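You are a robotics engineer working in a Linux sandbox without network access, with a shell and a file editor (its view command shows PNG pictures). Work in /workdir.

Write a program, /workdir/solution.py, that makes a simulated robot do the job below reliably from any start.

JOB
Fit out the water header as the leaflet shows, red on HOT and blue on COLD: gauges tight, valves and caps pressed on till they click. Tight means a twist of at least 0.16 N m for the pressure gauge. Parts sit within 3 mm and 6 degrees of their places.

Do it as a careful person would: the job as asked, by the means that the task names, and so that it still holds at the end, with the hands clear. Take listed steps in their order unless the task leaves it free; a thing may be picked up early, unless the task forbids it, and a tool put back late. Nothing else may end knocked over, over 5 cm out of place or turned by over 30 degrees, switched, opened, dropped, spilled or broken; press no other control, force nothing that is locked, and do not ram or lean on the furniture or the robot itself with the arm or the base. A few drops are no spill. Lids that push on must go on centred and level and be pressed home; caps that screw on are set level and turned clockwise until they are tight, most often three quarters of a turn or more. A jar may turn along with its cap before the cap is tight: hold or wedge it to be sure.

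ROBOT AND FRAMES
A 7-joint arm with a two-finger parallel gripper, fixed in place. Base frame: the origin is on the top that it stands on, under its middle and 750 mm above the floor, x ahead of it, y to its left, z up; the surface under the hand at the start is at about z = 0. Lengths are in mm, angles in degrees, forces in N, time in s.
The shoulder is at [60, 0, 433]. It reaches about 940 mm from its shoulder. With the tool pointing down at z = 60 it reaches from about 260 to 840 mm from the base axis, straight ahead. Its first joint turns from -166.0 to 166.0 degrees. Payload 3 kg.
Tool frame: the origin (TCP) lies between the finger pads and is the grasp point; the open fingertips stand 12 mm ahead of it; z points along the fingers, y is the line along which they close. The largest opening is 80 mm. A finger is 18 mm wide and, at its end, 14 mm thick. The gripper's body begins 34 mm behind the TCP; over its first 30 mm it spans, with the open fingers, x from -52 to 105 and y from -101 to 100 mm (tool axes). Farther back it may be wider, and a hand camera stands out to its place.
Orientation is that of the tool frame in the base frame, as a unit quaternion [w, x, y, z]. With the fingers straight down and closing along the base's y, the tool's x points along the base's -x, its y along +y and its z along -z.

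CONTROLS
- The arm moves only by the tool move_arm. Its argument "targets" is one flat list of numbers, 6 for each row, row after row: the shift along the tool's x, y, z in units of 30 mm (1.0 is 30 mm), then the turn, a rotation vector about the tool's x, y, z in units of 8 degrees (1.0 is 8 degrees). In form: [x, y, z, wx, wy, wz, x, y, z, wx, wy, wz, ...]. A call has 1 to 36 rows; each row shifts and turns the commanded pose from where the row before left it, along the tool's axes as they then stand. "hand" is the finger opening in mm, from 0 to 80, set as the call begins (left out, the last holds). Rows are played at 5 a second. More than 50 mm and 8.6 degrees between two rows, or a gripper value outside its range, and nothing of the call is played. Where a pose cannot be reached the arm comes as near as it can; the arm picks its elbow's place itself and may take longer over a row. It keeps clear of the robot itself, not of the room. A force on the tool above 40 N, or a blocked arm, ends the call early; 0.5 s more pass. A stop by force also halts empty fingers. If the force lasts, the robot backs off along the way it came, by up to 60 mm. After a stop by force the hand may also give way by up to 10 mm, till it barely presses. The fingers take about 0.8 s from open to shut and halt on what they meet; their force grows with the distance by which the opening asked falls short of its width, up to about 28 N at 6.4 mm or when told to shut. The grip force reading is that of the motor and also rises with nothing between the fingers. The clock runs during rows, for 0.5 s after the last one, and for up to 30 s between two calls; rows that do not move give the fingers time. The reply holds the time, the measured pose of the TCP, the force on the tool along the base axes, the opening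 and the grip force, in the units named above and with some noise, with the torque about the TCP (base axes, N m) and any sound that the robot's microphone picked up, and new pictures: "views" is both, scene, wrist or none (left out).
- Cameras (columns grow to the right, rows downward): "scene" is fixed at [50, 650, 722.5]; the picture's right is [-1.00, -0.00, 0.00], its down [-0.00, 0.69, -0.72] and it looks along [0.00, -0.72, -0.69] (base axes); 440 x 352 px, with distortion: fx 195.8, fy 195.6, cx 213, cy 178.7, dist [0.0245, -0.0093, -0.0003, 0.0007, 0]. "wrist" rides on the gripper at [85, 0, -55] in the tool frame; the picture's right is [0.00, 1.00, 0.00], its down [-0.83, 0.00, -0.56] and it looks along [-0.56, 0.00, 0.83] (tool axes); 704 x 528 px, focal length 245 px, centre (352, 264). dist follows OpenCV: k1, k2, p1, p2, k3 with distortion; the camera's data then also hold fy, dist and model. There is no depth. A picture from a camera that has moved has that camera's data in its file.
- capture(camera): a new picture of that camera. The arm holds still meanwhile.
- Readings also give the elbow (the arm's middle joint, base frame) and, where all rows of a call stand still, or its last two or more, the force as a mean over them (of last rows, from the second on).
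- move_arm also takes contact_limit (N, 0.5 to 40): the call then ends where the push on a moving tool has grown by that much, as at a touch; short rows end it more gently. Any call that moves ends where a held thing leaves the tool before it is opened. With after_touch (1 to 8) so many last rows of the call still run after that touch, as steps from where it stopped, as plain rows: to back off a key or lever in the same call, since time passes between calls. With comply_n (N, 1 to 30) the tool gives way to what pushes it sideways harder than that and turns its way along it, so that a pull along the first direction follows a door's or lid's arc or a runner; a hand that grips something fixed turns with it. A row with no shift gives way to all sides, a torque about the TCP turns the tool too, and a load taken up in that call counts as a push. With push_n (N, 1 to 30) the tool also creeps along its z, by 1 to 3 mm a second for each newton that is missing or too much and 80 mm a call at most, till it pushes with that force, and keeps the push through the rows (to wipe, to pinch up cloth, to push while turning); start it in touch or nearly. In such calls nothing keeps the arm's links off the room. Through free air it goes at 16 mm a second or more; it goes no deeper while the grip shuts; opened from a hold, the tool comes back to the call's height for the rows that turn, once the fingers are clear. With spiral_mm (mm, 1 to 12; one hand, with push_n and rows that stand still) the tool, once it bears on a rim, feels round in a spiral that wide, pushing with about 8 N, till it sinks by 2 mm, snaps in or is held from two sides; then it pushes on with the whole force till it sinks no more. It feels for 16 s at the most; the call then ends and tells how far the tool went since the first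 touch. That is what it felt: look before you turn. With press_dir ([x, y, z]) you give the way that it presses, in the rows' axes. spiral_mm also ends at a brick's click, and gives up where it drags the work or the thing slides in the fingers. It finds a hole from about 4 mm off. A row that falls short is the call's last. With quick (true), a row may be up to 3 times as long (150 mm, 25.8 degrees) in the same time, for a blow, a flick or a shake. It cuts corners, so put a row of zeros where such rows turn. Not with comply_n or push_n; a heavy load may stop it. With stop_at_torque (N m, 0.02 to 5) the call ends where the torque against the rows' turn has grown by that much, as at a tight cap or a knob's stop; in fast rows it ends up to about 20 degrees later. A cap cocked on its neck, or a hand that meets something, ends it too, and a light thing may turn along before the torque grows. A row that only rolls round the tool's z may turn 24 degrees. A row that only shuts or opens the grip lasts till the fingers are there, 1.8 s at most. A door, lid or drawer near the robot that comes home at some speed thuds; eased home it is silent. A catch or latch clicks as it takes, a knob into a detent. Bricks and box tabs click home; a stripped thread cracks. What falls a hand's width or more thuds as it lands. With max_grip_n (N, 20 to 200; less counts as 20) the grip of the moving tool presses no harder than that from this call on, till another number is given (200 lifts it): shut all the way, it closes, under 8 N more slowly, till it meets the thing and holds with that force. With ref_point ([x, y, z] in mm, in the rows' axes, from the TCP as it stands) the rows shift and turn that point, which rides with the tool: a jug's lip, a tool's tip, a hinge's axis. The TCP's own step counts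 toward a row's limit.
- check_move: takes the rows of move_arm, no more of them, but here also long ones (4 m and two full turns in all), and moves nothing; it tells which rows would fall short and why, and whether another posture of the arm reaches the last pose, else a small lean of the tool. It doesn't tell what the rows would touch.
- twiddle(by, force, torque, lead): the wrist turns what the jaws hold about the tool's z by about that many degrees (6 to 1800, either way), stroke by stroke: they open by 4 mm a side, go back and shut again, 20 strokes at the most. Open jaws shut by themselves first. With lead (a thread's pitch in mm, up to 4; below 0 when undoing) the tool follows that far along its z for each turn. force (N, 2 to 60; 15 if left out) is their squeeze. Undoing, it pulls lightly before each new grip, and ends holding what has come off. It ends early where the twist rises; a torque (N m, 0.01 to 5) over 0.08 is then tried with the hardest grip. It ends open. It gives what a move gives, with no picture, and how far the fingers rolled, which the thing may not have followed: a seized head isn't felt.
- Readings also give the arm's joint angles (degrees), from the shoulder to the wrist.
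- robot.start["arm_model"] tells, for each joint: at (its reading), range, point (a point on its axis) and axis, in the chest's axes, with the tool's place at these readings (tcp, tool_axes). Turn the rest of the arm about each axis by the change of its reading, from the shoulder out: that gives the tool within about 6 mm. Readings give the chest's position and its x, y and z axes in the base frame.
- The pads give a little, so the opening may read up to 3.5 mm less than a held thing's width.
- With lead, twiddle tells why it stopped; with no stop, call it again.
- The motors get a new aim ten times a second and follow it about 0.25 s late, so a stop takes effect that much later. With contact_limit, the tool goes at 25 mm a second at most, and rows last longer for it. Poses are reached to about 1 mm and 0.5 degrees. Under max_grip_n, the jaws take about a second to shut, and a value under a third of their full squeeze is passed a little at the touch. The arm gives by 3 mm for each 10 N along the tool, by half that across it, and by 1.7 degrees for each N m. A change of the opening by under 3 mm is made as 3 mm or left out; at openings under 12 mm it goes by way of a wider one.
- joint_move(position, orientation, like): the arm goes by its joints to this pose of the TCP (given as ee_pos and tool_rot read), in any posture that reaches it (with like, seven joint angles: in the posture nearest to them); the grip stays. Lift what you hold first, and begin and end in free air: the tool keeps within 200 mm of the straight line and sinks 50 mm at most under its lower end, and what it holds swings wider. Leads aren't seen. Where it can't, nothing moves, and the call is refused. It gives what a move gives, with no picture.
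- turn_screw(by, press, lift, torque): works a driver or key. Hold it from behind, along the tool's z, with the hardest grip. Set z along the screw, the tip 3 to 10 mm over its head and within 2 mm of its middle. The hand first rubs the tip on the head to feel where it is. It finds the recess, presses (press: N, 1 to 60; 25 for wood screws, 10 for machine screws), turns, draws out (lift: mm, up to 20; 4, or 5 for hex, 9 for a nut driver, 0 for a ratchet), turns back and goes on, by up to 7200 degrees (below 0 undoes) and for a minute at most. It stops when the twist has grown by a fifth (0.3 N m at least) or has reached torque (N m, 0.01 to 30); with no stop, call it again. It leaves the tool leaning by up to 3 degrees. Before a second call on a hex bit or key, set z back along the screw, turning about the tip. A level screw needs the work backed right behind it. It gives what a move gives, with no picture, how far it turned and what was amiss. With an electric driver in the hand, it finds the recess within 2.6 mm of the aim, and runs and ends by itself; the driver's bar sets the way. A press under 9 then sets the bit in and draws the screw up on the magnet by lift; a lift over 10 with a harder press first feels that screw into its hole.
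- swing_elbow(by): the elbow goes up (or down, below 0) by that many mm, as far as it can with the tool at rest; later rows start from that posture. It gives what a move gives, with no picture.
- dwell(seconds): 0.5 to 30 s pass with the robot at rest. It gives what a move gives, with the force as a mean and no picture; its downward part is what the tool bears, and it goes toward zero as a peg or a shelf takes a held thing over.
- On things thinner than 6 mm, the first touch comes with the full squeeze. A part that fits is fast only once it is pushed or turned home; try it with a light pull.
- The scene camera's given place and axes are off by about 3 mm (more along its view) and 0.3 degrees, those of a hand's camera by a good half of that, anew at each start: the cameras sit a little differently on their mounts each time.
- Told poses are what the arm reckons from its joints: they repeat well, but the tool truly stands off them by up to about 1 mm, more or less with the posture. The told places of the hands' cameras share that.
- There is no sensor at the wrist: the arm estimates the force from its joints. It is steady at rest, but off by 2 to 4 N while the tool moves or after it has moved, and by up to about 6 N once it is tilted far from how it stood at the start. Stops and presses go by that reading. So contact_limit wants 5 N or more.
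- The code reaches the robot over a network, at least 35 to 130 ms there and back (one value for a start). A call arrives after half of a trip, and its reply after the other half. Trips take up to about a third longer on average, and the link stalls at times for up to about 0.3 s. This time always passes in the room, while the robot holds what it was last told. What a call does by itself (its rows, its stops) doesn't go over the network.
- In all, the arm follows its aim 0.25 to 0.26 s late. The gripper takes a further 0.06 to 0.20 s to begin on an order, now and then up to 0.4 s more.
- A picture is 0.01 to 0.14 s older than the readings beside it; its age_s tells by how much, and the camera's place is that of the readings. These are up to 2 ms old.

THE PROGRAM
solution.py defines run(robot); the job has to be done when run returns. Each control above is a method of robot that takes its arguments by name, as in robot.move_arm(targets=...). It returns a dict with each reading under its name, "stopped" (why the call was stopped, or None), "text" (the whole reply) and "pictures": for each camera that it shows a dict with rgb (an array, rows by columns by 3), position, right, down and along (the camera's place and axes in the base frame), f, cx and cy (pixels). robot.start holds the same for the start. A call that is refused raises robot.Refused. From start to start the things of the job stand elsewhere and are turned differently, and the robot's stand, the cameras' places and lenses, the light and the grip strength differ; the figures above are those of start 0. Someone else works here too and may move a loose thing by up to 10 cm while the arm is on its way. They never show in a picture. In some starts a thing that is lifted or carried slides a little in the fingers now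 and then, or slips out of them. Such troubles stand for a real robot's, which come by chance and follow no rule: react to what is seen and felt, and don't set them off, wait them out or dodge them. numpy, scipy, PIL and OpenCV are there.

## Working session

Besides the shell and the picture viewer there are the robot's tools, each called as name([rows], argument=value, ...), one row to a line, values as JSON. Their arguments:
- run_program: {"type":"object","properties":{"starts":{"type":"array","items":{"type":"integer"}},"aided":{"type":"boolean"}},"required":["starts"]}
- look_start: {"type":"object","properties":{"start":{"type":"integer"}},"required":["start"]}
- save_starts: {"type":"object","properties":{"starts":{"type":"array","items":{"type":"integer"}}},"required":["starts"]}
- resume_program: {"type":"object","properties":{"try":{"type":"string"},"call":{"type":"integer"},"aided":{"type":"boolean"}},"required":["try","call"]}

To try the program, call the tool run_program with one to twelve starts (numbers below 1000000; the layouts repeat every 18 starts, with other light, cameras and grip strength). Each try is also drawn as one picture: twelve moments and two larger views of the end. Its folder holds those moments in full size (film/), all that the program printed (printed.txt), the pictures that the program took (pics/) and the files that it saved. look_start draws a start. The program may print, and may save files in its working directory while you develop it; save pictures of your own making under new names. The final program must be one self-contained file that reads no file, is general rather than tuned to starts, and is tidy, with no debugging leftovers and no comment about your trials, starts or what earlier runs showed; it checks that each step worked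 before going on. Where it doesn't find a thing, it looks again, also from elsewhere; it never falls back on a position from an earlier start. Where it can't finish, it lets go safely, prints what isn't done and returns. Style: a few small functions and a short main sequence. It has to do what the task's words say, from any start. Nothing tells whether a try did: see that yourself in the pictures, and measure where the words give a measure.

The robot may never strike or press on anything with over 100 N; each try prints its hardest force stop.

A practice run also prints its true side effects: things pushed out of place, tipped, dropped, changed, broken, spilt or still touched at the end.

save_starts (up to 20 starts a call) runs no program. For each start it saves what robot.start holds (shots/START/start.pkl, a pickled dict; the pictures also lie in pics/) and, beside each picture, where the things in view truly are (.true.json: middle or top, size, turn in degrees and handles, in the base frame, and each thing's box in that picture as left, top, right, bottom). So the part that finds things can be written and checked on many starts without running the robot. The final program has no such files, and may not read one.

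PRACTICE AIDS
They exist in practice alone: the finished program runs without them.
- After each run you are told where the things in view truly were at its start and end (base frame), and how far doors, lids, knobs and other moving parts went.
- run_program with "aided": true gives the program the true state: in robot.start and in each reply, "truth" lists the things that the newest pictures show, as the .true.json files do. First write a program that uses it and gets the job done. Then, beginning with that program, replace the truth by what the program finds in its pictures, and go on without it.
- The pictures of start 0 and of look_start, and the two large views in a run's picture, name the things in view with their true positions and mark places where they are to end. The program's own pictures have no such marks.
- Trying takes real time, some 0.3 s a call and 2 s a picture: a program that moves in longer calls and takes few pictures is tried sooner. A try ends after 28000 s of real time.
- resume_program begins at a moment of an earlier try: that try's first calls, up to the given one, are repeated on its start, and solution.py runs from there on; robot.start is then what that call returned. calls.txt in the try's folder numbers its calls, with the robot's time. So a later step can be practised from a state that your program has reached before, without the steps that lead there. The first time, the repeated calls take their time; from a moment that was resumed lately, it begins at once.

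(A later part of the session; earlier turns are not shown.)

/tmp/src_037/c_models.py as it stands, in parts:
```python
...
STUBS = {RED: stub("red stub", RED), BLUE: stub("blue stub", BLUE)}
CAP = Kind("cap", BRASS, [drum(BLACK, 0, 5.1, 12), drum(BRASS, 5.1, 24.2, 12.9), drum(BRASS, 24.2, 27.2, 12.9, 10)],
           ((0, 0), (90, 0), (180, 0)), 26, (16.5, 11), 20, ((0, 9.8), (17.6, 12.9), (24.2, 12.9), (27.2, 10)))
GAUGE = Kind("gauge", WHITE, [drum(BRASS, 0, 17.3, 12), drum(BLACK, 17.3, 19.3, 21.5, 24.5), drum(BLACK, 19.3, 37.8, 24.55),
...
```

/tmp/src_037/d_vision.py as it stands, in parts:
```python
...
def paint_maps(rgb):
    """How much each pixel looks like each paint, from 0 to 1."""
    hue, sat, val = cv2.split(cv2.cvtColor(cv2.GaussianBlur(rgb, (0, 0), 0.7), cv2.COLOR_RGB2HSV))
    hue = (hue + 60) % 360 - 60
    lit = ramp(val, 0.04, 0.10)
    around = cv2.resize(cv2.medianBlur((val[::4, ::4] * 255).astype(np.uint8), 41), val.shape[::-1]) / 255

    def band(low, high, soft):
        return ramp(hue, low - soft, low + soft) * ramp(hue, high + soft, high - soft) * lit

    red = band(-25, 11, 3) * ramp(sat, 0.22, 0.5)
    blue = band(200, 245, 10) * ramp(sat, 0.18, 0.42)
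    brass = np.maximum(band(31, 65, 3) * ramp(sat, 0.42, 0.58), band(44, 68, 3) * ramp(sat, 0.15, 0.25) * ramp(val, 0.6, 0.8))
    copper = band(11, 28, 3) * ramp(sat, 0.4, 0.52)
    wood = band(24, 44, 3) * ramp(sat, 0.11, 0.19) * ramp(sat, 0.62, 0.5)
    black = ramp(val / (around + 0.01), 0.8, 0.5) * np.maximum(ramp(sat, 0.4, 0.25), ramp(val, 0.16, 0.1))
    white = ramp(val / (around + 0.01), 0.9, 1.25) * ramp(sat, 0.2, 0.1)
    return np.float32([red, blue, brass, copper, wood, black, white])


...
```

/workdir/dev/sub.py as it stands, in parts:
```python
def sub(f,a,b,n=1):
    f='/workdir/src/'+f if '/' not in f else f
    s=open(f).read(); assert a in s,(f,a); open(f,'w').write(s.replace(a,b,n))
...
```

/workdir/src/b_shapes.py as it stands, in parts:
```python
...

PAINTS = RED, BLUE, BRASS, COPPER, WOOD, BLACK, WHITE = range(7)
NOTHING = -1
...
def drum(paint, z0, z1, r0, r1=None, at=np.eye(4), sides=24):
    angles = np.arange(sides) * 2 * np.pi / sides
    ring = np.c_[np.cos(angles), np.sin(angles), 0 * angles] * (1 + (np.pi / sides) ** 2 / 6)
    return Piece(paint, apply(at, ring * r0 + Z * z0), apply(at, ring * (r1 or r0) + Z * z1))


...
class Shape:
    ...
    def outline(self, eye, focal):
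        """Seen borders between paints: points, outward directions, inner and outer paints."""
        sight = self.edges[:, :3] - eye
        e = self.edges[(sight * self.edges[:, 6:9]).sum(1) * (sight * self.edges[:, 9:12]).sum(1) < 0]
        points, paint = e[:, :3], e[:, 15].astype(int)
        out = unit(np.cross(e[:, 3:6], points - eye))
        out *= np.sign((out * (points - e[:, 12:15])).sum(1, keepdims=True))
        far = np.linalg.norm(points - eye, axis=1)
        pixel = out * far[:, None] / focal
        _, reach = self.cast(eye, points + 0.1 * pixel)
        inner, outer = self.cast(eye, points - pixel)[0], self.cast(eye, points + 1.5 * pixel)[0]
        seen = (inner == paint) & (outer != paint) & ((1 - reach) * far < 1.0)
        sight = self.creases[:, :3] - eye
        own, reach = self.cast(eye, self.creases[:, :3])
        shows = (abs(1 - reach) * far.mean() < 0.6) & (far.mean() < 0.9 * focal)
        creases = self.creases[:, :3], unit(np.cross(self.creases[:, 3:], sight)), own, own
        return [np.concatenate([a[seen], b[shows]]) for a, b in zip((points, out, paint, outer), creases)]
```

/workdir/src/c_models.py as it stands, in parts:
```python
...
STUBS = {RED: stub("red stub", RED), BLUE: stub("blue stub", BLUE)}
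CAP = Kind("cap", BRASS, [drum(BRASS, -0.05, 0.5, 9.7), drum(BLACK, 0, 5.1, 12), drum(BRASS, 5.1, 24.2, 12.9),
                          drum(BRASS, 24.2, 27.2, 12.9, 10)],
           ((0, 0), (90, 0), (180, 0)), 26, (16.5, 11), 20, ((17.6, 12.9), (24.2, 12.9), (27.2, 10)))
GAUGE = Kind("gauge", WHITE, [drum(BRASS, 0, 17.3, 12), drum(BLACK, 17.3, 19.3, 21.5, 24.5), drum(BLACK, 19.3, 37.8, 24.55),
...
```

```bash
cd /workdir; cat src/h_job.py; cat dev/dbg.py
```

```text
# ---------------------------------------------------------------- looking about

class Scout:
    """Moves the hand about the bench and keeps the scene up to date. While it holds a part, grasp tells how."""

    def __init__(self, robot):
        self.arm, self.scene, self.grasp, self.strays = Arm(robot), None, None, []
        self.grey, self.mount = grey_of([robot.start["pictures"]["wrist"]]), np.eye(4)

    def planner(self, without=(), coming=()):
        return Planner(self.arm.chain, self.scene, without, coming)

    def look(self):
        return View(self.arm.picture(), self.arm.gap, self.grey, self.mount)

    def rise(self, by):
        """Straight up, as far as the arm can."""
        self.arm.follow([shifted(self.arm.aim, Z * by)])

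    def travel(self, goal, opening=None):
        """Go to a pose in free air. If no straight way is clear, swing in to it from a little short of it."""
        try:
            self.cross(goal, opening)
        except NoWay:
            shoulder = self.arm.chain.shoulder
            back = wrapped(heading(self.arm.aim[:3, 3] - shoulder) - heading(goal[:3, 3] - shoulder))
            print("VIA", back)  #DBG
            self.cross(nudged(goal, pose(shoulder), (0, 0, max(0, 300 - goal[2, 3]), 0, 0, np.clip(back / 2, -30, 30))), opening)
            self.cross(goal, opening)

    def cross(self, goal, opening):
        """Up, across and down to a pose in free air, in the posture that was planned; higher after each knock."""
        arm, planner, gap = self.arm, self.planner(), max(self.arm.gap, opening or 0)
        load, least = (self.grasp.load, ABOVE_PARTS) if self.grasp else ([0 * Z], ABOVE_RACKS)
        for _ in range(3):
            up, over, joints = planner.route(arm.aim, arm.joints, goal, gap, load, least + 80 * arm.knocks)
            if alike(up, arm.aim, 1, 1):
                break
            arm.lift(up)
        if opening and abs(opening - arm.gap) > 3:
            arm.grip(opening)
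        if abs(joints - arm.joints).max() > 12:
            arm.reach(over, joints)
            arm.move(goal)
        else:
            arm.move(over, over, goal)

    def overview(self, bearing, radius, height):
        """A picture from high above."""
        tool = hand_pose(self.arm.chain.shoulder + towards(bearing) * radius + Z * height, bearing, -15)
        with contextlib.suppress(Trouble):
            self.arm.reach(tool, self.arm.chain.solve([tool])[0][0])
        return self.arm.picture()

    def spot_header(self):
        """The header's rough pose, seen from so high up that the hand is clear of what stands beside the bench."""
        pictures = []
        self.rise(ABOVE_ROOM - self.arm.aim[2, 3])
        for radius, bearing in itertools.product((450, 510, 390), (0, -45, 45, 90)):
            pictures.append(self.overview(bearing, radius, ABOVE_ROOM))
            self.grey = grey_of(pictures)
            header = find_header([View(picture, self.arm.gap, self.grey) for picture in pictures[-4:]])
            if header is not None:
                return header
        raise Trouble("the header was not found")

    def sweep(self, header, radius=450):
        """Views from an arc around the robot that ends short of the bench's left end."""
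        along, to_end = heading(header[:, 0]), BENCH_X[0] + 80 - apply(inverse(header), self.arm.chain.shoulder)[0]
        arc = np.clip([along - 5, along + np.degrees(np.arccos(np.clip(to_end / radius, -1, 1)))], -150, 112)
        pictures = [self.overview(bearing, radius, 400) for bearing in np.linspace(*arc, 6)]
        self.grey = grey_of(pictures)
        return [View(picture, self.arm.gap, self.grey) for picture in pictures]

    def survey(self):
        """Find the header, measure the camera's mount on it, and find the parts."""
        self.arm.grip(80)
        header = self.spot_header()
        views = self.sweep(header)
        header = header if (closer := find_header(views)) is None else closer
        self.scene = Scene(header, find_leaflet(views, header))
        for yaw in (180, 90, 0):
            with contextlib.suppress(Trouble):
                self.travel(header @ hand_pose((50, 0, 170), yaw))
                views.append(self.look())
        header, self.mount = calibrate(views, header)
        for view in views:
            view.set_mount(self.mount)
        self.scene = Scene(header, find_leaflet(views, header))
        for x in (380, -290):
            with contextlib.suppress(Trouble):
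                views.append(self.look_down(apply(header, (x, -60, 0)), heading(header[:, 1])))
        self.scene.update(views)
        self.search(lambda: not any(map(self.scene.missing, KIT)), apply(header, -Y * 250), turns=[90])

    def look_down(self, spot, yaw):
        """A view of the bench around a spot, as nearly towards yaw as the arm allows."""
        outward = spot * [1, 1, 0] - self.arm.chain.shoulder
        spot = self.arm.chain.shoulder + unit(outward) * np.clip(np.linalg.norm(outward), 300, 680)
        turns = np.arange(-180, 180, 30)
        tools = [hand_pose(spot + Z * 270, yaw + turn, -10) for turn in turns]
        self.travel(tools[np.argmin(self.planner().costs(tools, 80) + abs(turns) / 30)], 80)
        return self.look()

    def search(self, content, near, within=np.inf, turns=(90, 210, 330)):
        """Look over the bench, from a point outward and then from other sides, until content."""
        spots = apply(self.scene.header, [(x, y, 0) for x in range(-400, 600, 225) for y in (0, -190, -400)])
        spots = [near, *spots[np.linalg.norm(spots - self.arm.chain.shoulder, axis=1) < 900]]
        for turn, spot in itertools.product(turns, sorted(spots, key=lambda spot: np.linalg.norm(spot - near))):
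            if not content() and np.linalg.norm(spot - near) < within:
                with contextlib.suppress(Trouble):
                    self.scene.update([self.look_down(spot, heading(self.scene.header[:, 0]) + turn)])

    def round_up(self):
        """Seek what has got away, since it may be in the hand's way."""
        while self.strays:
            stray, place = self.strays.pop()
            self.search(lambda: not self.scene.missing(stray), place * [1, 1, 0], 220, (90, 250))

    def find(self, kind):
        """The loose parts of a kind."""
        def found():
            return [thing for thing in self.scene.loose if thing.kind is kind]

        self.round_up()
        self.search(found, self.arm.aim[:3, 3] * [1, 1, 0])
        if not found():
            raise Impasse(f"no {kind.name} was found")
        return found()


# ---------------------------------------------------------------- taking and setting down

class Handler(Scout):
    """Takes loose parts and sets them down."""

    def __init__(self, robot):
        super().__init__(robot)
        self.failed, self.weighed, self.parked = [], [], []

    def failures(self, tool):
        """How often the hand has been sent to about this pose in vain."""
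        return sum(alike(tool, other, 10, 20) for other in self.failed)

    def options(self, thing, seat=None, without=(), coming=()):
        """Ways to take a thing, as (cost, grasp, whether it can go straight to the seat)."""
        planner, found = self.planner([thing, *without], coming), []
        parked = any(np.linalg.norm(thing.centre - spot) < 40 for spot in self.parked)
        for grasp in grasps(planner, thing):
            if found and grasp.cost > min(option[0] for option in found):
                break
            cost = grasp.cost + 6 * self.failures(grasp.tool)
            if seat is not None and grasp.fit_for_seating:
                found.append((cost + grasp.lean / 10 + seating(planner, grasp, seat)[0], grasp, True))
            down = letting_go(grasp)[0]
            found.append((cost + 5 + down + 20 * (down >= 5 and parked and thing.tilt < 110), grasp, False))
        return sorted((option for option in found if option[0] < NEVER), key=lambda option: option[0])

    def close_on(self, grasp):
        """Come down gently on a thing from just above and shut the fingers on it."""
        arm = self.arm
        arm.move(shifted(grasp.tool, Z * 50))
        if arm.follow([grasp.tool], step=5, contact_limit=8)["stopped"]:
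            arm.follow([grasp.tool], step=2, contact_limit=8)
        if not alike(arm.pose, grasp.tool, 3, 3) or not -3.5 < arm.grip(0) - grasp.width < 2.5:
            arm.grip(grasp.opening)
            raise Trouble(f"the fingers did not get hold of the {grasp.thing.kind.name}")
        grasp.held = shifted(grasp.held, (inverse(arm.pose) @ grasp.tool)[:3, 3] * [1, 0, 1])
        self.grasp, self.scene.held = grasp, grasp.thing

    def take(self, grasp):
        """Look again from close by and take the thing; False if it is no longer as it was."""
        hold, yaw, *way = grasp.way
        self.failed.append(grasp.tool)
        self.travel(shifted(grasp.tool, Z * 65), grasp.opening)
        thing = self.scene.recheck(self.look(), grasp.thing)
        if thing is None:
            print("MOVED", grasp.thing.kind.name, grasp.thing.centre)  #DBG
            self.strays.append((grasp.thing.kind, grasp.thing.centre))
            return False
        if not thing.on_end:
            yaw += heading(thing.pose[:, 2]) - heading(grasp.thing.pose[:, 2])
        grasp = Grasp(thing, hold, yaw, *way)
        if grasp.cost + self.planner([thing]).costs([grasp.tool], grasp.opening)[0] == NEVER:
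            return False
        self.close_on(grasp)
        self.failed.pop()
        self.scene.loose.remove(thing)
        self.arm.move(shifted(self.arm.aim, Z * 30), step=10)
        if path := self.planner().inward(self.arm.aim, self.arm.gap, grasp.load):
            print("   inward", path[-1][:3, 3] - path[0][:3, 3])  #DBG
            self.arm.move(*path)
        return True

    def holds_part(self):
        return self.grasp is not None and abs(self.arm.gap - self.grasp.width) < 6

    def look_at_held(self):
        """A view past the held part, from which its pose in the fingers is brought up to date."""
        view, kind = self.look(), self.scene.held.kind
        if not self.holds_part():
            raise Trouble(f"the {kind.name} is no longer in the fingers")
        self.grasp.held = find_in_hand(view, kind, self.grasp.held)
        view.hide(kind.shape, view.tool @ self.grasp.held)
        return view

    def let_go(self):
        opening, self.grasp, self.scene.held = self.grasp.opening, None, None
        self.arm.grip(opening)
        self.arm.move(shifted(self.arm.aim, Z * 45), step=15)

    def set_down(self):
        """Set the held part down in a free place, upright where that can be."""
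        arm, kind, planned = self.arm, self.scene.held.kind, None
        while planned is None or not alike(planned, self.grasp.held, 3, 3):
            planned, tool = self.grasp.held, landing(self.planner(), self.grasp)
            self.travel(shifted(tool, Z * 25))
            self.look_at_held()
        arm.follow([shifted(tool, -Z * 5)], step=3, contact_limit=5)
        self.scene.loose.append(come_to_rest(Thing(kind, arm.pose @ self.grasp.held)))
        self.weighed.append(self.scene.loose[-1])
        self.parked.append(self.scene.loose[-1].centre)
        self.let_go()

    def in_the_way(self, things):
        """The parts that keep the hand from these things."""
        for thing in things:
            parts = [other for other in self.scene.loose if other is not thing and other.kind is not RACK]
            for _, grasp, _ in self.options(thing, without=parts)[:1]:
                yield from (part for part in parts if hand_room([grasp.tool], grasp.opening, part.points).min() < 4)

    def push_out(self, thing):
        """With the shut fingers, push a part out of a cramped place, if that can be to where the hand can take it."""
        arm, ways = self.arm, [way for way in pushes(self.planner([thing]), thing) if not self.failures(way[0])]
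        if not ways:
            raise Trouble(f"the hand cannot get at the {thing.kind.name}")
        freeing = (way for way in ways[:40] if self.options(Thing(thing.kind, shifted(thing.pose, way[1])), None, [thing]))
        tool, by = next(freeing, ways[0])
        print("PUSH", thing.kind.name, apply(inverse(self.scene.header), thing.centre), by @ self.scene.header[:3, :3], len(ways))  #DBG
        self.failed.append(tool)
        self.travel(shifted(tool, Z * 65), 60)
        self.strays.append((thing.kind, thing.centre + by))
        if seen := self.scene.recheck(self.look(), thing):
            self.scene.loose.remove(seen)
            tool = shifted(tool, (seen.centre - thing.centre) * [1, 1, 0])
            arm.grip(0)
            arm.follow([tool, tool, shifted(tool, by)], step=5, contact_limit=8)
            self.rise(65)

    def clear_away(self, *things):
        """Move one of these parts to a free place; if the hand cannot get at any, one that is in the way."""
        for part in itertools.chain(things, self.in_the_way(things)):
            for _, grasp, _ in self.options(part)[:1]:
                print("clear", part.kind.name, apply(inverse(self.scene.header), part.centre), grasp.way)  #DBG
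                if self.take(grasp):
                    self.set_down()
                return
        self.push_out(things[0])

    def shut_in(self, thing, coming):
        """Whether a part is out of the hand's reach, or will be much harder to take once the coming ones are fitted."""
        def cost(extra):
            return min((option[0] for option in self.options(thing, coming=extra)), default=NEVER)

        later = cost(coming)
        return later > 14 and later >= cost(()) + 3

    def make_room(self, to_do):
        """Move away the loose parts that would be shut in by the time that their turn comes."""
        tries = 8
        while tries and (thing := next((thing for thing in self.scene.loose if thing not in self.weighed), None)):
            turn = max((n for n, step in enumerate(to_do) if step.kind is thing.kind), default=0)
            near = np.linalg.norm(thing.centre - self.scene.header[:3, 3]) < 330
            if not (turn and near and self.shut_in(thing, [Thing(step.kind, step.seat) for step in to_do[:turn]])):
                self.weighed.append(thing)
                continue
            tries -= 1
            try:
                self.clear_away(thing)
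            except Trouble as trouble:
                print(f"Making room: {trouble}.")
                self.weighed.append(thing)
                self.recover()
            self.round_up()

    def fetch(self, step):
        """Get a part into the hand, held so that it can go on its seat."""
        for _ in range(16):
            things = self.find(step.kind)
            options = [option for thing in things for option in self.options(thing, step.seat)]
            if not options:
                self.clear_away(*things)
                continue
            cost, grasp, ready = min(options, key=lambda option: option[0])
            print("take", step.name, apply(inverse(self.scene.header), grasp.thing.centre), round(grasp.thing.tilt), np.round(grasp.way), round(cost, 1), ready)  #DBG
            if self.take(grasp):
                if ready:
                    return
                self.set_down()
        raise Impasse(f"no {step.kind.name} could be brought upright into the hand")

    def recover(self):
        """After a mishap: get the hand clear, and set down what it still holds or note where that was lost."""
        for _ in range(4):
            with contextlib.suppress(Trouble):
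                self.rise(40)
                if self.holds_part():
                    self.set_down()
                elif self.grasp:
                    self.strays.append((self.scene.held.kind, self.arm.aim[:3, 3]))
                self.grasp = self.scene.held = None
                return
        raise Trouble("the arm could not be brought clear")

    def withdraw(self):
        """Leave the hand empty and clear. A part for which no free place was found is put down right below."""
        with contextlib.suppress(Trouble):
            self.recover()
        with contextlib.suppress(Trouble):
            if self.holds_part():
                self.arm.follow([shifted(self.arm.aim, -Z * self.arm.aim[2, 3])], step=4, contact_limit=5)
                self.let_go()
            self.rise(80)


# ---------------------------------------------------------------- fitting

class Fitter(Handler):
    """Fits the parts to the header."""

    def foot(self):
        return (self.arm.pose @ self.grasp.held)[2, 3]

    def aim_at(self, step):
        """Bring the held part over the mouth of its seat; returns the tool's pose with the part seated."""
        arm, above, planned = self.arm, Z * (step.mouth - step.seat[2, 3]), None
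        while planned is None or not alike(planned, self.grasp.held, 3, 4):
            planned, (cost, tool) = self.grasp.held, seating(self.planner(), self.grasp, step.seat)
            if cost == NEVER or not self.grasp.fit_for_seating:
                raise Trouble(f"the {step.kind.name} sits askew in the fingers")
            self.travel(shifted(tool, above + Z * 30))
            arm.move(shifted(tool, above + Z * 16))
            view = self.look_at_held()
        foot = apply(header_near(view, self.scene.header, step.seat), step.seat[:3, 3])
        print("   site", foot - step.seat[:3, 3])  #DBG
        if step.kind is not GAUGE:
            tool = tool @ planned @ inverse(self.grasp.held)
        return shifted(tool, foot - (tool @ self.grasp.held)[:3, 3])

    def put_on(self, step):
        """Start the held part on its seat. If it meets the rim, look again, and try farther and nearer, where
        the camera is least sure. Feel round only on the header itself, since a valve or a stub would give way."""
        arm = self.arm
        for attempt, farther in enumerate((0, 0, 1.5, -1.5, 3, -3)):
            tool = self.aim_at(step)
            tried = shifted(tool, -farther * unit(tool[:3, 0] * [1, 1, 0]))
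            arm.move(shifted(tried, Z * (step.mouth - step.seat[2, 3] + 8)))
            arm.follow([tried], step=2, contact_limit=7)
            if self.foot() > step.entered and attempt and step.kind in (GAUGE, *VALVES.values()):
                arm.call("move_arm", targets=[0.0] * 12, push_n=9, spiral_mm=5, press_dir=(-tool[2, :3]).tolist())
            print("   foot", self.foot(), "mouth", step.mouth, "seat", step.seat[2, 3])  #DBG
            if self.foot() < step.entered:
                return tool
        raise Trouble(f"the {step.kind.name} did not go on")

    def press(self, step, tool):
        """Push the held part down, harder bit by bit, until it clicks or bears the full push; True if it is home."""
        arm, clicks = self.arm, step.kind not in STUBS.values()
        for _ in range(14):
            by = (tool - arm.pose)[:3, 3] * [0.7, 0.7, 0] - Z * (3 if arm.force < 12 else 2)
            if "snap" in arm.heard or arm.bear_on(by) > (29 if clicks else 11):
                break
        print("   pressed", self.foot(), arm.heard, arm.force)  #DBG
        home = "snap" in arm.heard or self.foot() < step.seat[2, 3] + 2.5
        arm.follow([shifted(tool, Z * (arm.pose - tool)[2, 3])])
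        self.let_go()
        return home

    def screw(self):
        """Turn the held gauge until the twist has risen to what counts as tight."""
        for _ in range(5):
            reply = self.arm.call("twiddle", by=720, force=15, lead=1.5, torque=0.25)
            tight = "twist" in (reply["stopped"] or "")
            if tight:
                break
        print("   screwed", self.foot(), tight)  #DBG
        self.grasp.opening = 79
        self.let_go()
        return tight

    def inspect(self, step):
        """A view of the step's seat, and the part that stands on it, home or not, if there is one."""
        view = self.look()
        self.scene.explain([view])
        return view, find_on_seat(view, step)

    def retake(self, step):
        """Take hold of a part that stands on its seat already; returns the tool's pose with it seated, or None."""
        front = heading(self.scene.header[:, 1])
        self.travel(hand_pose(apply(step.seat, Z * (step.kind.length + 50)), front), step.kind.width + 18)
        _, thing = self.inspect(step)
        if thing is None:
            return None
        front += wrapped(heading(thing.pose[:, 0]) - heading(step.seat[:, 0])) * (step.kind in VALVES.values())
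        grasp = Grasp(thing, step.kind.holds[0], front, 0)
        self.close_on(grasp)
        tool = seating(self.planner(), grasp, step.seat)[1] if step.kind in VALVES.values() else grasp.tool
        self.arm.move(shifted(tool, Z * (self.arm.aim - tool)[2, 3]))
        return tool

    def fit_part(self, step):
        """Do one step and see that the part sits as it should. One that does not is pushed or turned once more,
        and if that fails too, taken off and started anew."""
        arm, fast, tries_on_seat = self.arm, False, 0
        arm.knocks, self.failed, self.scene.refuted = 0, [], []
        for attempt in range(9):
            try:
                at_seat = attempt and np.linalg.norm((arm.aim - step.seat)[:2, 3]) < 60
                tool = self.retake(step) if at_seat else None
                if tool is None:
                    self.fetch(step)
                arm.heard = ""
                if tool is None or (tries_on_seat > 1 and not fast):
                    fast, tries_on_seat = False, 0
                    tool = self.put_on(step)
                tries_on_seat += 1
                fast |= self.screw() if step.kind is GAUGE else self.press(step, tool)
                view, thing = self.inspect(step)
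                if thing: print("   seen", step.name, (inverse(step.seat) @ thing.pose)[:3, 3], turn_between(step.seat, thing.pose))  #DBG
                if fast and thing and sits_home(thing, step):
                    self.scene.fitted.append(Thing(step.kind, step.seat))
                    if step.cap:
                        step.cap.seat = shifted(step.cap.seat, lean_of(view, self.scene.header, step))
                    return
                print("NOT HOME", step.name, fast)  #DBG
            except Impasse:
                raise
            except Trouble as trouble:
                print(f"The {step.name}: {trouble}.")
                self.recover()
        raise Trouble(f"{step.name} could not be fitted")


def run(robot):
    fitter, to_do = Fitter(robot), steps(np.eye(4))
    try:
        fitter.survey()
        to_do = steps(fitter.scene.header)
        while to_do:
            fitter.make_room(to_do)
            fitter.fit_part(to_do[0])
            to_do.pop(0)
    except Trouble as trouble:
        print(f"Stopped: {trouble}.")
    fitter.withdraw()
    print("Not done: " + ", ".join(step.name for step in to_do) if to_do else "All parts are fitted.")


np.set_printoptions(precision=2,suppress=True,linewidth=220,legacy='1.25')
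import pickle,time,builtins,traceback
_LOG=open('log.txt','w')
def print(*a,**k):
    builtins.print(*a,file=_LOG,flush=True)
    if not str(a[0]).startswith((' ','take','clear','header')): builtins.print(*a)
KNOWN={'time_s','ee_pos','tool_rot','wrist_force','wrist_torque','finger_gap','finger_force','joint angles','elbow','chest position','chest axes','stopped','text','pictures','truth',"joints allow a turn about the tool's z of",'mean force'}
_n=[0]; HINV=[np.eye(4)]; _F=[None]; _PICS=[]
class _Spy:
    def __init__(s,r): s.r=r; s.start=r.start; s.Refused=r.Refused
    def __getattr__(s,control):
        def go(**o):
            l=getattr(s.r,control)(**o); _n[0]+=1; f=_F[0]
            if control!='capture':
                print(f' #{_n[0]}',control,{k:v for k,v in o.items() if k not in('targets','position','orientation','like')},'t',l['time_s'],'p',apply(HINV[0],l['ee_pos']).round(1),'F',l['wrist_force'],'gap',l['finger_gap'],'j',np.round(l['joint angles']).astype(int),(l['stopped'] or '')[:90],{k:str(v)[:150] for k,v in l.items() if k not in KNOWN and not k.startswith('stopped in')} or '')
            else:
                print(f' #{_n[0]} picture',len(_PICS)+1)
                sc=f.scene; pk=lambda ts:[(t.kind.name,t.pose) for t in ts]
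                _PICS.append(dict(n=_n[0],gap=f.arm.gap,joints=f.arm.joints,truth=l.get('truth'),mount=f.mount,grey=f.grey,header=sc and sc.header,loose=sc and pk(sc.loose),fitted=sc and pk(sc.fitted),held=f.grasp and (f.grasp.thing.kind.name,f.grasp.held,f.grasp.way,f.grasp.thing.pose)))
                pickle.dump(_PICS,open('pics.pkl','wb'))
            return l
        return go
_init=Scout.__init__
def _dbg_init(s,robot):
    _F[0]=s; _init(s,_Spy(robot))
Scout.__init__=_dbg_init
_survey=Scout.survey
def _dbg_survey(s):
    _survey(s); HINV[0]=inverse(s.scene.header)
    print('header',s.scene.header[:2,3],heading(s.scene.header[:,0]),'missing',{k.name:s.scene.missing(k) for k in KIT if s.scene.missing(k)})
    pickle.dump((s.scene.header,s.mount,s.grey,[(t.kind.name,t.pose) for t in s.scene.loose],s.scene.furniture),open('survey.pkl','wb'))
Scout.survey=_dbg_survey
_run=run
def run(robot):
    _run(robot); f=_F[0]
    f.travel(f.scene.header@hand_pose((40,-110,300),90,0),80); l=f.arm.call('capture',camera='wrist')
    print('calls',_n[0],'t',f.arm.readings['time_s'],'cpu',round(time.process_time()))
```

```bash
cd /workdir; cat dev/t90.py dev/t31.py dev/lib.py dev/ev.py; ls runs | tail -20
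```

```text
exec(open('/workdir/dev/lib.py').read())
import io,contextlib
for run in sys.argv[1:]:
  P=runlog(run); L=open(f'/workdir/runs/{run}/log.txt').read().splitlines()
  for n,l in enumerate(L):
    if not l.startswith('   closer'): continue
    i=int(L[n-1].split()[-1])-1; p=P[i]
    v=viewof(p); S=sceneof(p,run); c=apply(v.tool,Z*PAD_Z)-Z*65
    t=min((t for t in S.loose if t.kind is not RACK),key=lambda t:np.linalg.norm(t.centre-c))
    if t.kind is not CAP or apply(inverse(S.header),t.centre)[0]<-540: continue
    S.loose.remove(t); S.explain([v])
    with contextlib.redirect_stdout(io.StringIO()): t2=closer_look(v,t)
    print(i+1,round(t.tilt),round(t2.tilt),l.split()[-1],round(likeness(v,t2),2),borne_out([v],t2,0.6),end=' | ')
  print()
exec(open('/workdir/dev/lib.py').read())
run=sys.argv[1]; P=runlog(run); ims=[]
for i in eval(sys.argv[2]):
    p=P[i-1]; v=viewof(p); items=[]
    if p['held']:
        kind=KINDS[p['held'][0]]; items=[(kind.shape,v.tool@p['held'][1])]
        t=truth_near(p,kind,v.tool[:3,3]); print(i,p['n'],np.round(p['held'][2]),'tcp',v.tool[:3,3],'believed',Thing(kind,items[0][1]).centre,t and (t['centre'],t['tilt']))
    else:
        S=sceneof(p,run); items=[(t.kind.shape,t.pose) for t in S.loose+S.fitted if apply(inverse(v.camera),t.centre)[2]>20]
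    im=overlay(v,items,sc=float(sys.argv[4]) if len(sys.argv)>4 else 1.5,crop=eval(sys.argv[3])); cv2.putText(im,str(i),(3,16),0,.55,(0,255,255),2); ims.append(im)
grid(ims,int(sys.argv[5]) if len(sys.argv)>5 else 4)
import sys,glob,json,os
src=''.join(open(f).read() for f in sorted(glob.glob('/workdir/src/*.py')))
exec(compile(src,'allsrc','exec'))
np.set_printoptions(precision=2,suppress=True,linewidth=160)
def loadpic(path):
    c=json.load(open(path+'.json')); c['rgb']=cv2.imread(path+'.png')[:,:,::-1].copy(); return c
def pics(run):
    return [f[:-4] for f in sorted(glob.glob(f'/workdir/runs/{run}/pics/*wrist.png'),key=lambda f:int(os.path.basename(f).split('_')[0]))]
def overlay(view,items,sc=2,crop=None,found=False,gain=1.2):
    im=cv2.resize(np.clip(view.rgb[:,:,::-1]*255*gain,0,255).astype(np.uint8),None,fx=sc,fy=sc,interpolation=cv2.INTER_CUBIC)
    for shape,T in items:
        pts,out,a,b=shape.outline(apply(inverse(T),view.camera[:3,3]),view.focal)
        for p in view.project(apply(T,pts)):
            if abs(p).max()<2000: cv2.circle(im,tuple((((p+.5)*sc-.5)*16).astype(int)),8,(0,255,0),-1,cv2.LINE_AA,4)
        if found:
            P,q,n,w=find_borders(view,shape,T,3)
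            for p in q[w>.3]: cv2.circle(im,tuple((((p+.5)*sc-.5)*16).astype(int)),8,(255,0,255),-1,cv2.LINE_AA,4)
    if crop: im=im[int(crop[1]*sc):int(crop[3]*sc),int(crop[0]*sc):int(crop[2]*sc)]
    return im
def grid(ims,nc,name='a'):
    ims=list(ims)
    while len(ims)%nc: ims.append(ims[0]*0)
    cv2.imwrite(f'/workdir/view/{name}.png',np.vstack([np.hstack(ims[i:i+nc]) for i in range(0,len(ims),nc)]))
def runof(n): return f'009_start{n}' if n<9 else f'010_start{n}'
def views(n,sel=slice(None)):
    P=[loadpic(p) for p in pics(runof(n))]; g=grey_of(P[1:7]); return [View(p,80,g) for p in P[sel]]
HPOS={0:(418.13,134.39,44.86),1:(452.95,169.27,44.95),2:(312.53,313.02,45.02),3:(200.05,441.2,90),4:(522.45,100.5,45.11),5:(420.83,134.5,44.92),6:(415.75,205.48,45.17),7:(438.76,-250,0),8:(438.88,98.12,0),9:(441.65,-199.56,.19),10:(437.24,98.88,0),11:(454.71,169.43,45),12:(439.88,-99.74,.09),13:(517.67,97.64,44.82),14:(486.81,133.72,45.06),15:(440.51,-150.51,0),16:(380.13,169.5,45.11),17:(441.1,-248.65,.22)}
def H0(n): x,y,a=HPOS[n]; return pose((x,y,0),Z*(a-90))
import pickle
CAL=pickle.load(open('/workdir/dev/calib.pkl','rb'))
def cviews(n,sel=slice(None)):
    V=views(n,sel)
    for v in V: v.set_mount(CAL[n][1])
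    return V
def truth(n):
    out={}
    for f in glob.glob(f'/workdir/shots/{n}/pics/*.true.json'):
        t=json.load(open(f)); t=t['things'] if isinstance(t,dict) else t
        for x in t: out[(x['name'],tuple(x.get('centre',x.get('top',[]))))]=x
    return list(out.values())
def compare(scene,n):
    tr=truth(n); used=set(); out=[]
    for t in scene.loose:
        c=t.centre; best=min(tr,key=lambda x:np.linalg.norm(np.array(x['centre'])-c))
        e=np.linalg.norm(np.array(best['centre'])[:2]-c[:2])
        ok=e<(9 if 'valve' in t.kind.name else 3) and all(w in best['name'] for w in t.kind.name.split())
        if ok and 'valve' in t.kind.name: ok=abs(wrapped(heading(t.pose[:,2])-best['yaw']+90))<6 and abs(t.tilt-90)<10
        elif ok: ok=t.tilt<3
        if ok: used.add(id(best))
        elif e>30 and (t.tilt<1 and t.kind in (GAUGE,CAP) or t.kind is VALVES[BLUE] and abs(t.tilt-90)<5): pass
        elif t.kind is RACK and e<3: pass
        else: out.append(f'{t.kind.name} {c.round()} tilt {t.tilt:.0f}'+(f' (near {best["name"]} {e:.1f})' if e<30 else ''))
    return out,[(x['name'],x['centre']) for x in tr if id(x) not in used]

def leaflet(n):
    f=f'/workdir/dev/leaf{n}.pkl'
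    if not os.path.exists(f): pickle.dump(find_leaflet(cviews(n,slice(1,10)),CAL[n][0]),open(f,'wb'))
    return pickle.load(open(f,'rb'))
KINDS={k.name:k for k in KIT}
def runlog(run):
    P=pickle.load(open(f'/workdir/runs/{run}/pics.pkl','rb')); F=pics(run)[1:]
    for p,f in zip(P,F): p['file']=f
    return P
def viewof(p): return View(loadpic(p['file']),p['gap'],p['grey'],p['mount'])
def sceneof(p,run):
    S=Scene(p['header'],np.eye(4)); S.furniture=pickle.load(open(f'/workdir/runs/{run}/survey.pkl','rb'))[4]
    S.loose=[Thing(KINDS[a],T) for a,T in p['loose']]; S.fitted=[Thing(KINDS[a],T) for a,T in p['fitted']]
    if p['held']: S.held=Thing(KINDS[p['held'][0]],p['held'][3])
    return S
def truth_near(p,kind,c):
    t=[x for x in p['truth'] or [] if all(w in x['name'] for w in kind.name.split())]
    return min(t,key=lambda x:np.linalg.norm(np.array(x['centre'])-c),default=None)
import sys,re,glob
for d in sorted(glob.glob(f'/workdir/runs/{sys.argv[1]}_*')):
    L=open(d+'/log.txt').read().splitlines(); print('==',d.split('/')[-1],L[-2:][0][:60],L[-1][:60])
    for l in L:
        if l.startswith(('The ','Making','Stopped','NOT','REFUSED','Not done')) or 'blocked' in l or 'passed its limit' in l or 'SLID' in l and len(sys.argv)>2: print('    ',l[:200])
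034_start8
034_start9
036_start1000
036_start1007
036_start1008
036_start1011
036_start1015
036_start1017
037_start1001
037_start1002
037_start1003
037_start1011
038_start2001
038_start2004
038_start2006
038_start2010
039_start2004
039_start2006
039_start2010
039_start2013
```

```bash
cd /workdir; export OMP_NUM_THREADS=1; python3 - <<'E'
exec(open('/workdir/dev/sub.py').read())
sub('c_models.py','''[drum(BRASS, -0.05, 0.5, 9.7), drum(BLACK, 0, 5.1, 12), drum(BRASS, 5.1, 24.2, 12.9),
                          drum(BRASS, 24.2, 27.2, 12.9, 10)],
           ((0, 0), (90, 0), (180, 0)), 26, (16.5, 11), 20, ((17.6, 12.9)''','''[drum(BLACK, 0, 5.1, 12), drum(BRASS, 5.1, 24.2, 12.9), drum(BRASS, 24.2, 27.2, 12.9, 10)],
           ((0, 0), (90, 0), (180, 0)), 26, (16.5, 11), 20, ((0, 9.8), (17.6, 12.9)''')
E
cat dev/sub.py; grep -n "^CAP" -A2 src/c_models.py; python3 dev/t31.py 039_start2013 '(129,142,146,150)' '(280,200,430,350)' 3 4
```

```text
def sub(f,a,b,n=1):
    f='/workdir/src/'+f if '/' not in f else f
    s=open(f).read(); assert a in s,(f,a); open(f,'w').write(s.replace(a,b,n))
def swap(f,start,end,new):
    f='/workdir/src/'+f if '/' not in f else f
    s=open(f).read(); i=s.index(start); j=s.index(end,i+1) if end else len(s); open(f,'w').write(s[:i]+new+s[j:])
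66:CAP = Kind("cap", BRASS, [drum(BLACK, 0, 5.1, 12), drum(BRASS, 5.1, 24.2, 12.9), drum(BRASS, 24.2, 27.2, 12.9, 10)],
67-           ((0, 0), (90, 0), (180, 0)), 26, (16.5, 11), 20, ((0, 9.8), (17.6, 12.9), (24.2, 12.9), (27.2, 10)))
68-GAUGE = Kind("gauge", WHITE, [drum(BRASS, 0, 17.3, 12), drum(BLACK, 17.3, 19.3, 21.5, 24.5), drum(BLACK, 19.3, 37.8, 24.55),
```

View /workdir/view/a.png

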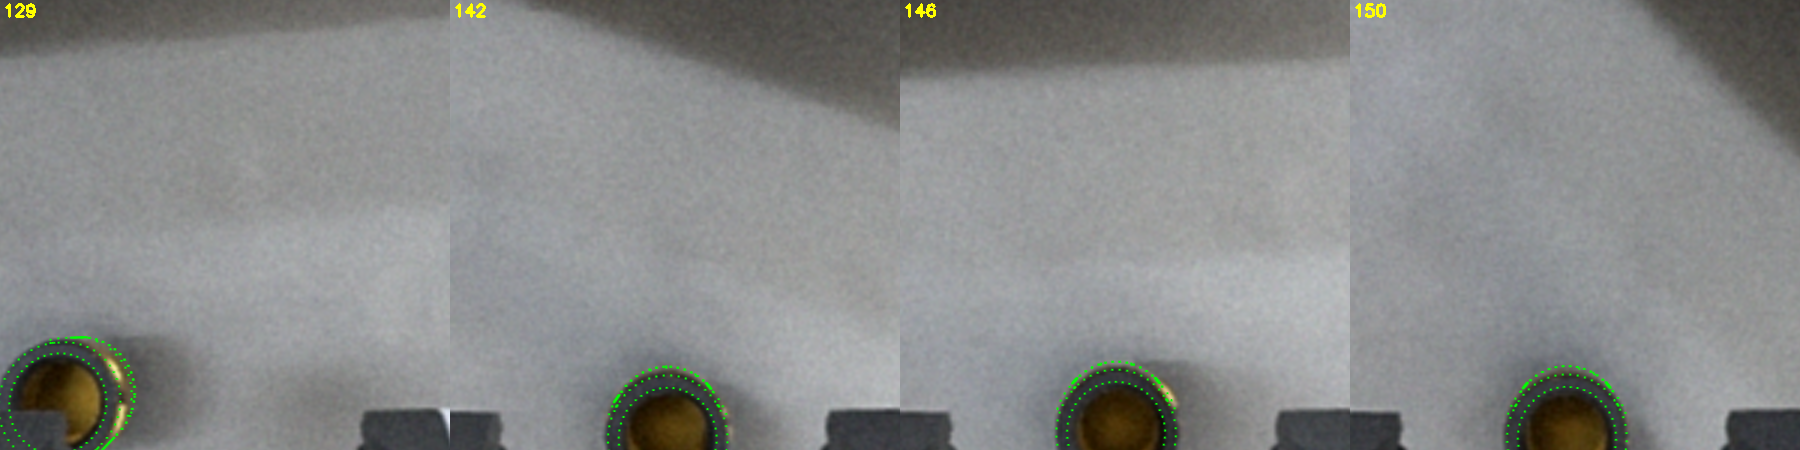

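```bash
cd /workdir; export OMP_NUM_THREADS=1; echo BEFORE; python3 dev/t90.py 039_start2013 039_start2004 039_start2010 036_start1000; cp -r src /tmp/src_040; python3 - <<'E'
exec(open('/workdir/dev/sub.py').read())
sub('b_shapes.py','BLACK, WHITE = range(7)','BLACK, WHITE, BORE = range(8)')
sub('b_shapes.py','seen = (inner == paint) & (outer != paint) & ((1 - reach) * far < 1.0)','seen = (inner == paint) & (outer != paint) & (paint != BORE) & (outer != BORE) & ((1 - reach) * far < 1.0)')
sub('d_vision.py','black, white])','black, white, np.maximum(brass, black)])')
sub('c_models.py','[drum(BLACK, 0, 5.1, 12), drum(BRASS, 5.1, 24.2, 12.9), drum(BRASS, 24.2, 27.2, 12.9, 10)]','''[drum(BORE, -0.05, 0.5, 9), drum(BLACK, 0, 5.1, 12), drum(BRASS, 5.1, 24.2, 12.9),
                          drum(BRASS, 24.2, 27.2, 12.9, 10)]''')
E
echo AFTER; python3 dev/t90.py 039_start2013 039_start2004 039_start2010 036_start1000
```

```text
BEFORE
108 0 0 1.53 1.53 True | 111 0 0 1.49 1.49 True | 112 0 0 1.51 1.51 True | 115 0 0 1.51 1.51 True | 118 0 0 1.35 1.33 True | 121 0 0 1.45 1.45 True | 129 180 180 0.83 0.83 False | 137 0 0 1.77 1.77 True | 139 0 0 1.51 1.51 True | 142 180 180 0.84 0.8 False | 146 180 180 0.91 0.91 False | 150 180 180 0.84 0.82 False | 154 180 180 0.84 0.84 False | 158 180 180 0.85 0.85 False | 162 180 180 1.58 1.58 True | 
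13 0 0 1.61 1.61 True | 105 0 0 1.65 1.44 True | 120 0 0 1.56 1.56 True | 122 0 0 1.51 1.51 True | 125 0 89 1.55 1.55 True | 126 89 90 1.46 1.44 True | 128 0 92 1.57 1.57 True | 129 0 0 1.52 1.51 True | 132 0 0 1.6 1.6 True | 135 92 91 1.52 1.52 True | 137 0 0 1.55 1.55 True | 139 0 90 1.63 1.63 True | 140 90 90 1.49 1.49 True | 142 0 89 1.63 1.63 True | 143 89 89 1.43 1.43 True | 145 0 0 1.53 1.53 True | 148 0 0 1.83 1.83 True | 150 0 0 1.57 1.57 True | 153 0 0 1.6 1.6 True | 
138 0 0 1.58 1.58 True | 141 0 0 1.57 1.57 True | 143 0 0 1.62 1.62 True | 146 0 0 1.55 1.55 True | 150 180 180 1.47 1.47 True | 157 0 0 1.59 1.59 True | 160 180 180 1.49 1.49 True | 164 0 0 1.72 1.72 True | 166 0 0 1.59 1.59 True | 169 180 180 1.61 1.61 True | 171 90 90 1.58 1.58 True | 172 90 90 1.58 1.58 True | 174 0 0 1.59 1.59 True | 175 0 0 1.54 1.54 True | 178 0 0 1.71 1.71 True | 180 0 0 1.51 1.51 True | 
13 0 0 1.81 1.81 True | 14 0 0 1.47 1.47 True | 20 0 0 1.78 1.78 True | 102 0 0 1.49 1.49 True | 103 0 0 1.6 1.6 True | 106 0 0 1.6 1.6 True | 108 0 0 1.63 1.63 True | 111 0 0 1.54 1.54 True | 114 0 0 1.63 1.63 True | 117 0 0 1.6 1.6 True | 120 0 0 1.47 1.47 True | 
AFTER
108 0 0 1.53 1.53 True | 111 0 0 1.49 1.49 True | 112 0 0 1.51 1.51 True | 115 0 0 1.51 1.51 True | 118 0 0 1.35 1.33 True | 121 0 0 1.45 1.45 True | 129 180 180 0.83 0.86 False | 137 0 0 1.77 1.77 True | 139 0 0 1.51 1.51 True | 142 180 180 0.84 1.15 False | 146 180 180 0.91 1.27 False | 150 180 180 0.84 1.16 False | 154 180 180 0.84 1.18 False | 158 180 180 0.85 1.21 False | 162 180 180 1.58 1.58 True | 
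13 0 0 1.61 1.61 True | 105 0 0 1.65 1.44 True | 120 0 0 1.56 1.56 True | 122 0 0 1.51 1.51 True | 125 0 89 1.55 1.55 True | 126 89 90 1.46 1.45 True | 128 0 92 1.57 1.59 True | 129 0 0 1.52 1.51 True | 132 0 0 1.6 1.6 True | 135 92 91 1.52 1.52 True | 137 0 0 1.55 1.55 True | 139 0 90 1.63 1.63 True | 140 90 90 1.49 1.49 True | 142 0 89 1.63 1.63 True | 143 89 89 1.43 1.43 True | 145 0 0 1.53 1.53 True | 148 0 0 1.83 1.83 True | 150 0 0 1.57 1.57 True | 153 0 0 1.6 1.6 True | 
138 0 0 1.58 1.58 True | 141 0 0 1.57 1.57 True | 143 0 0 1.62 1.62 True | 146 0 0 1.55 1.55 True | 150 180 180 1.47 1.47 True | 157 0 0 1.59 1.58 True | 160 180 180 1.49 1.49 True | 164 0 0 1.72 1.72 True | 166 0 0 1.59 1.59 True | 169 180 180 1.61 1.61 True | 171 90 90 1.58 1.56 True | 172 90 90 1.58 1.57 True | 174 0 0 1.59 1.59 True | 175 0 0 1.54 1.55 True | 178 0 0 1.71 1.71 True | 180 0 0 1.51 1.51 True | 
13 0 0 1.81 1.81 True | 14 0 0 1.47 1.47 True | 20 0 0 1.78 1.78 True | 102 0 0 1.49 1.49 True | 103 0 0 1.6 1.6 True | 106 0 0 1.6 1.6 True | 108 0 0 1.63 1.63 True | 111 0 0 1.54 1.54 True | 114 0 0 1.63 1.63 True | 117 0 0 1.6 1.6 True | 120 0 0 1.47 1.47 True | 
```

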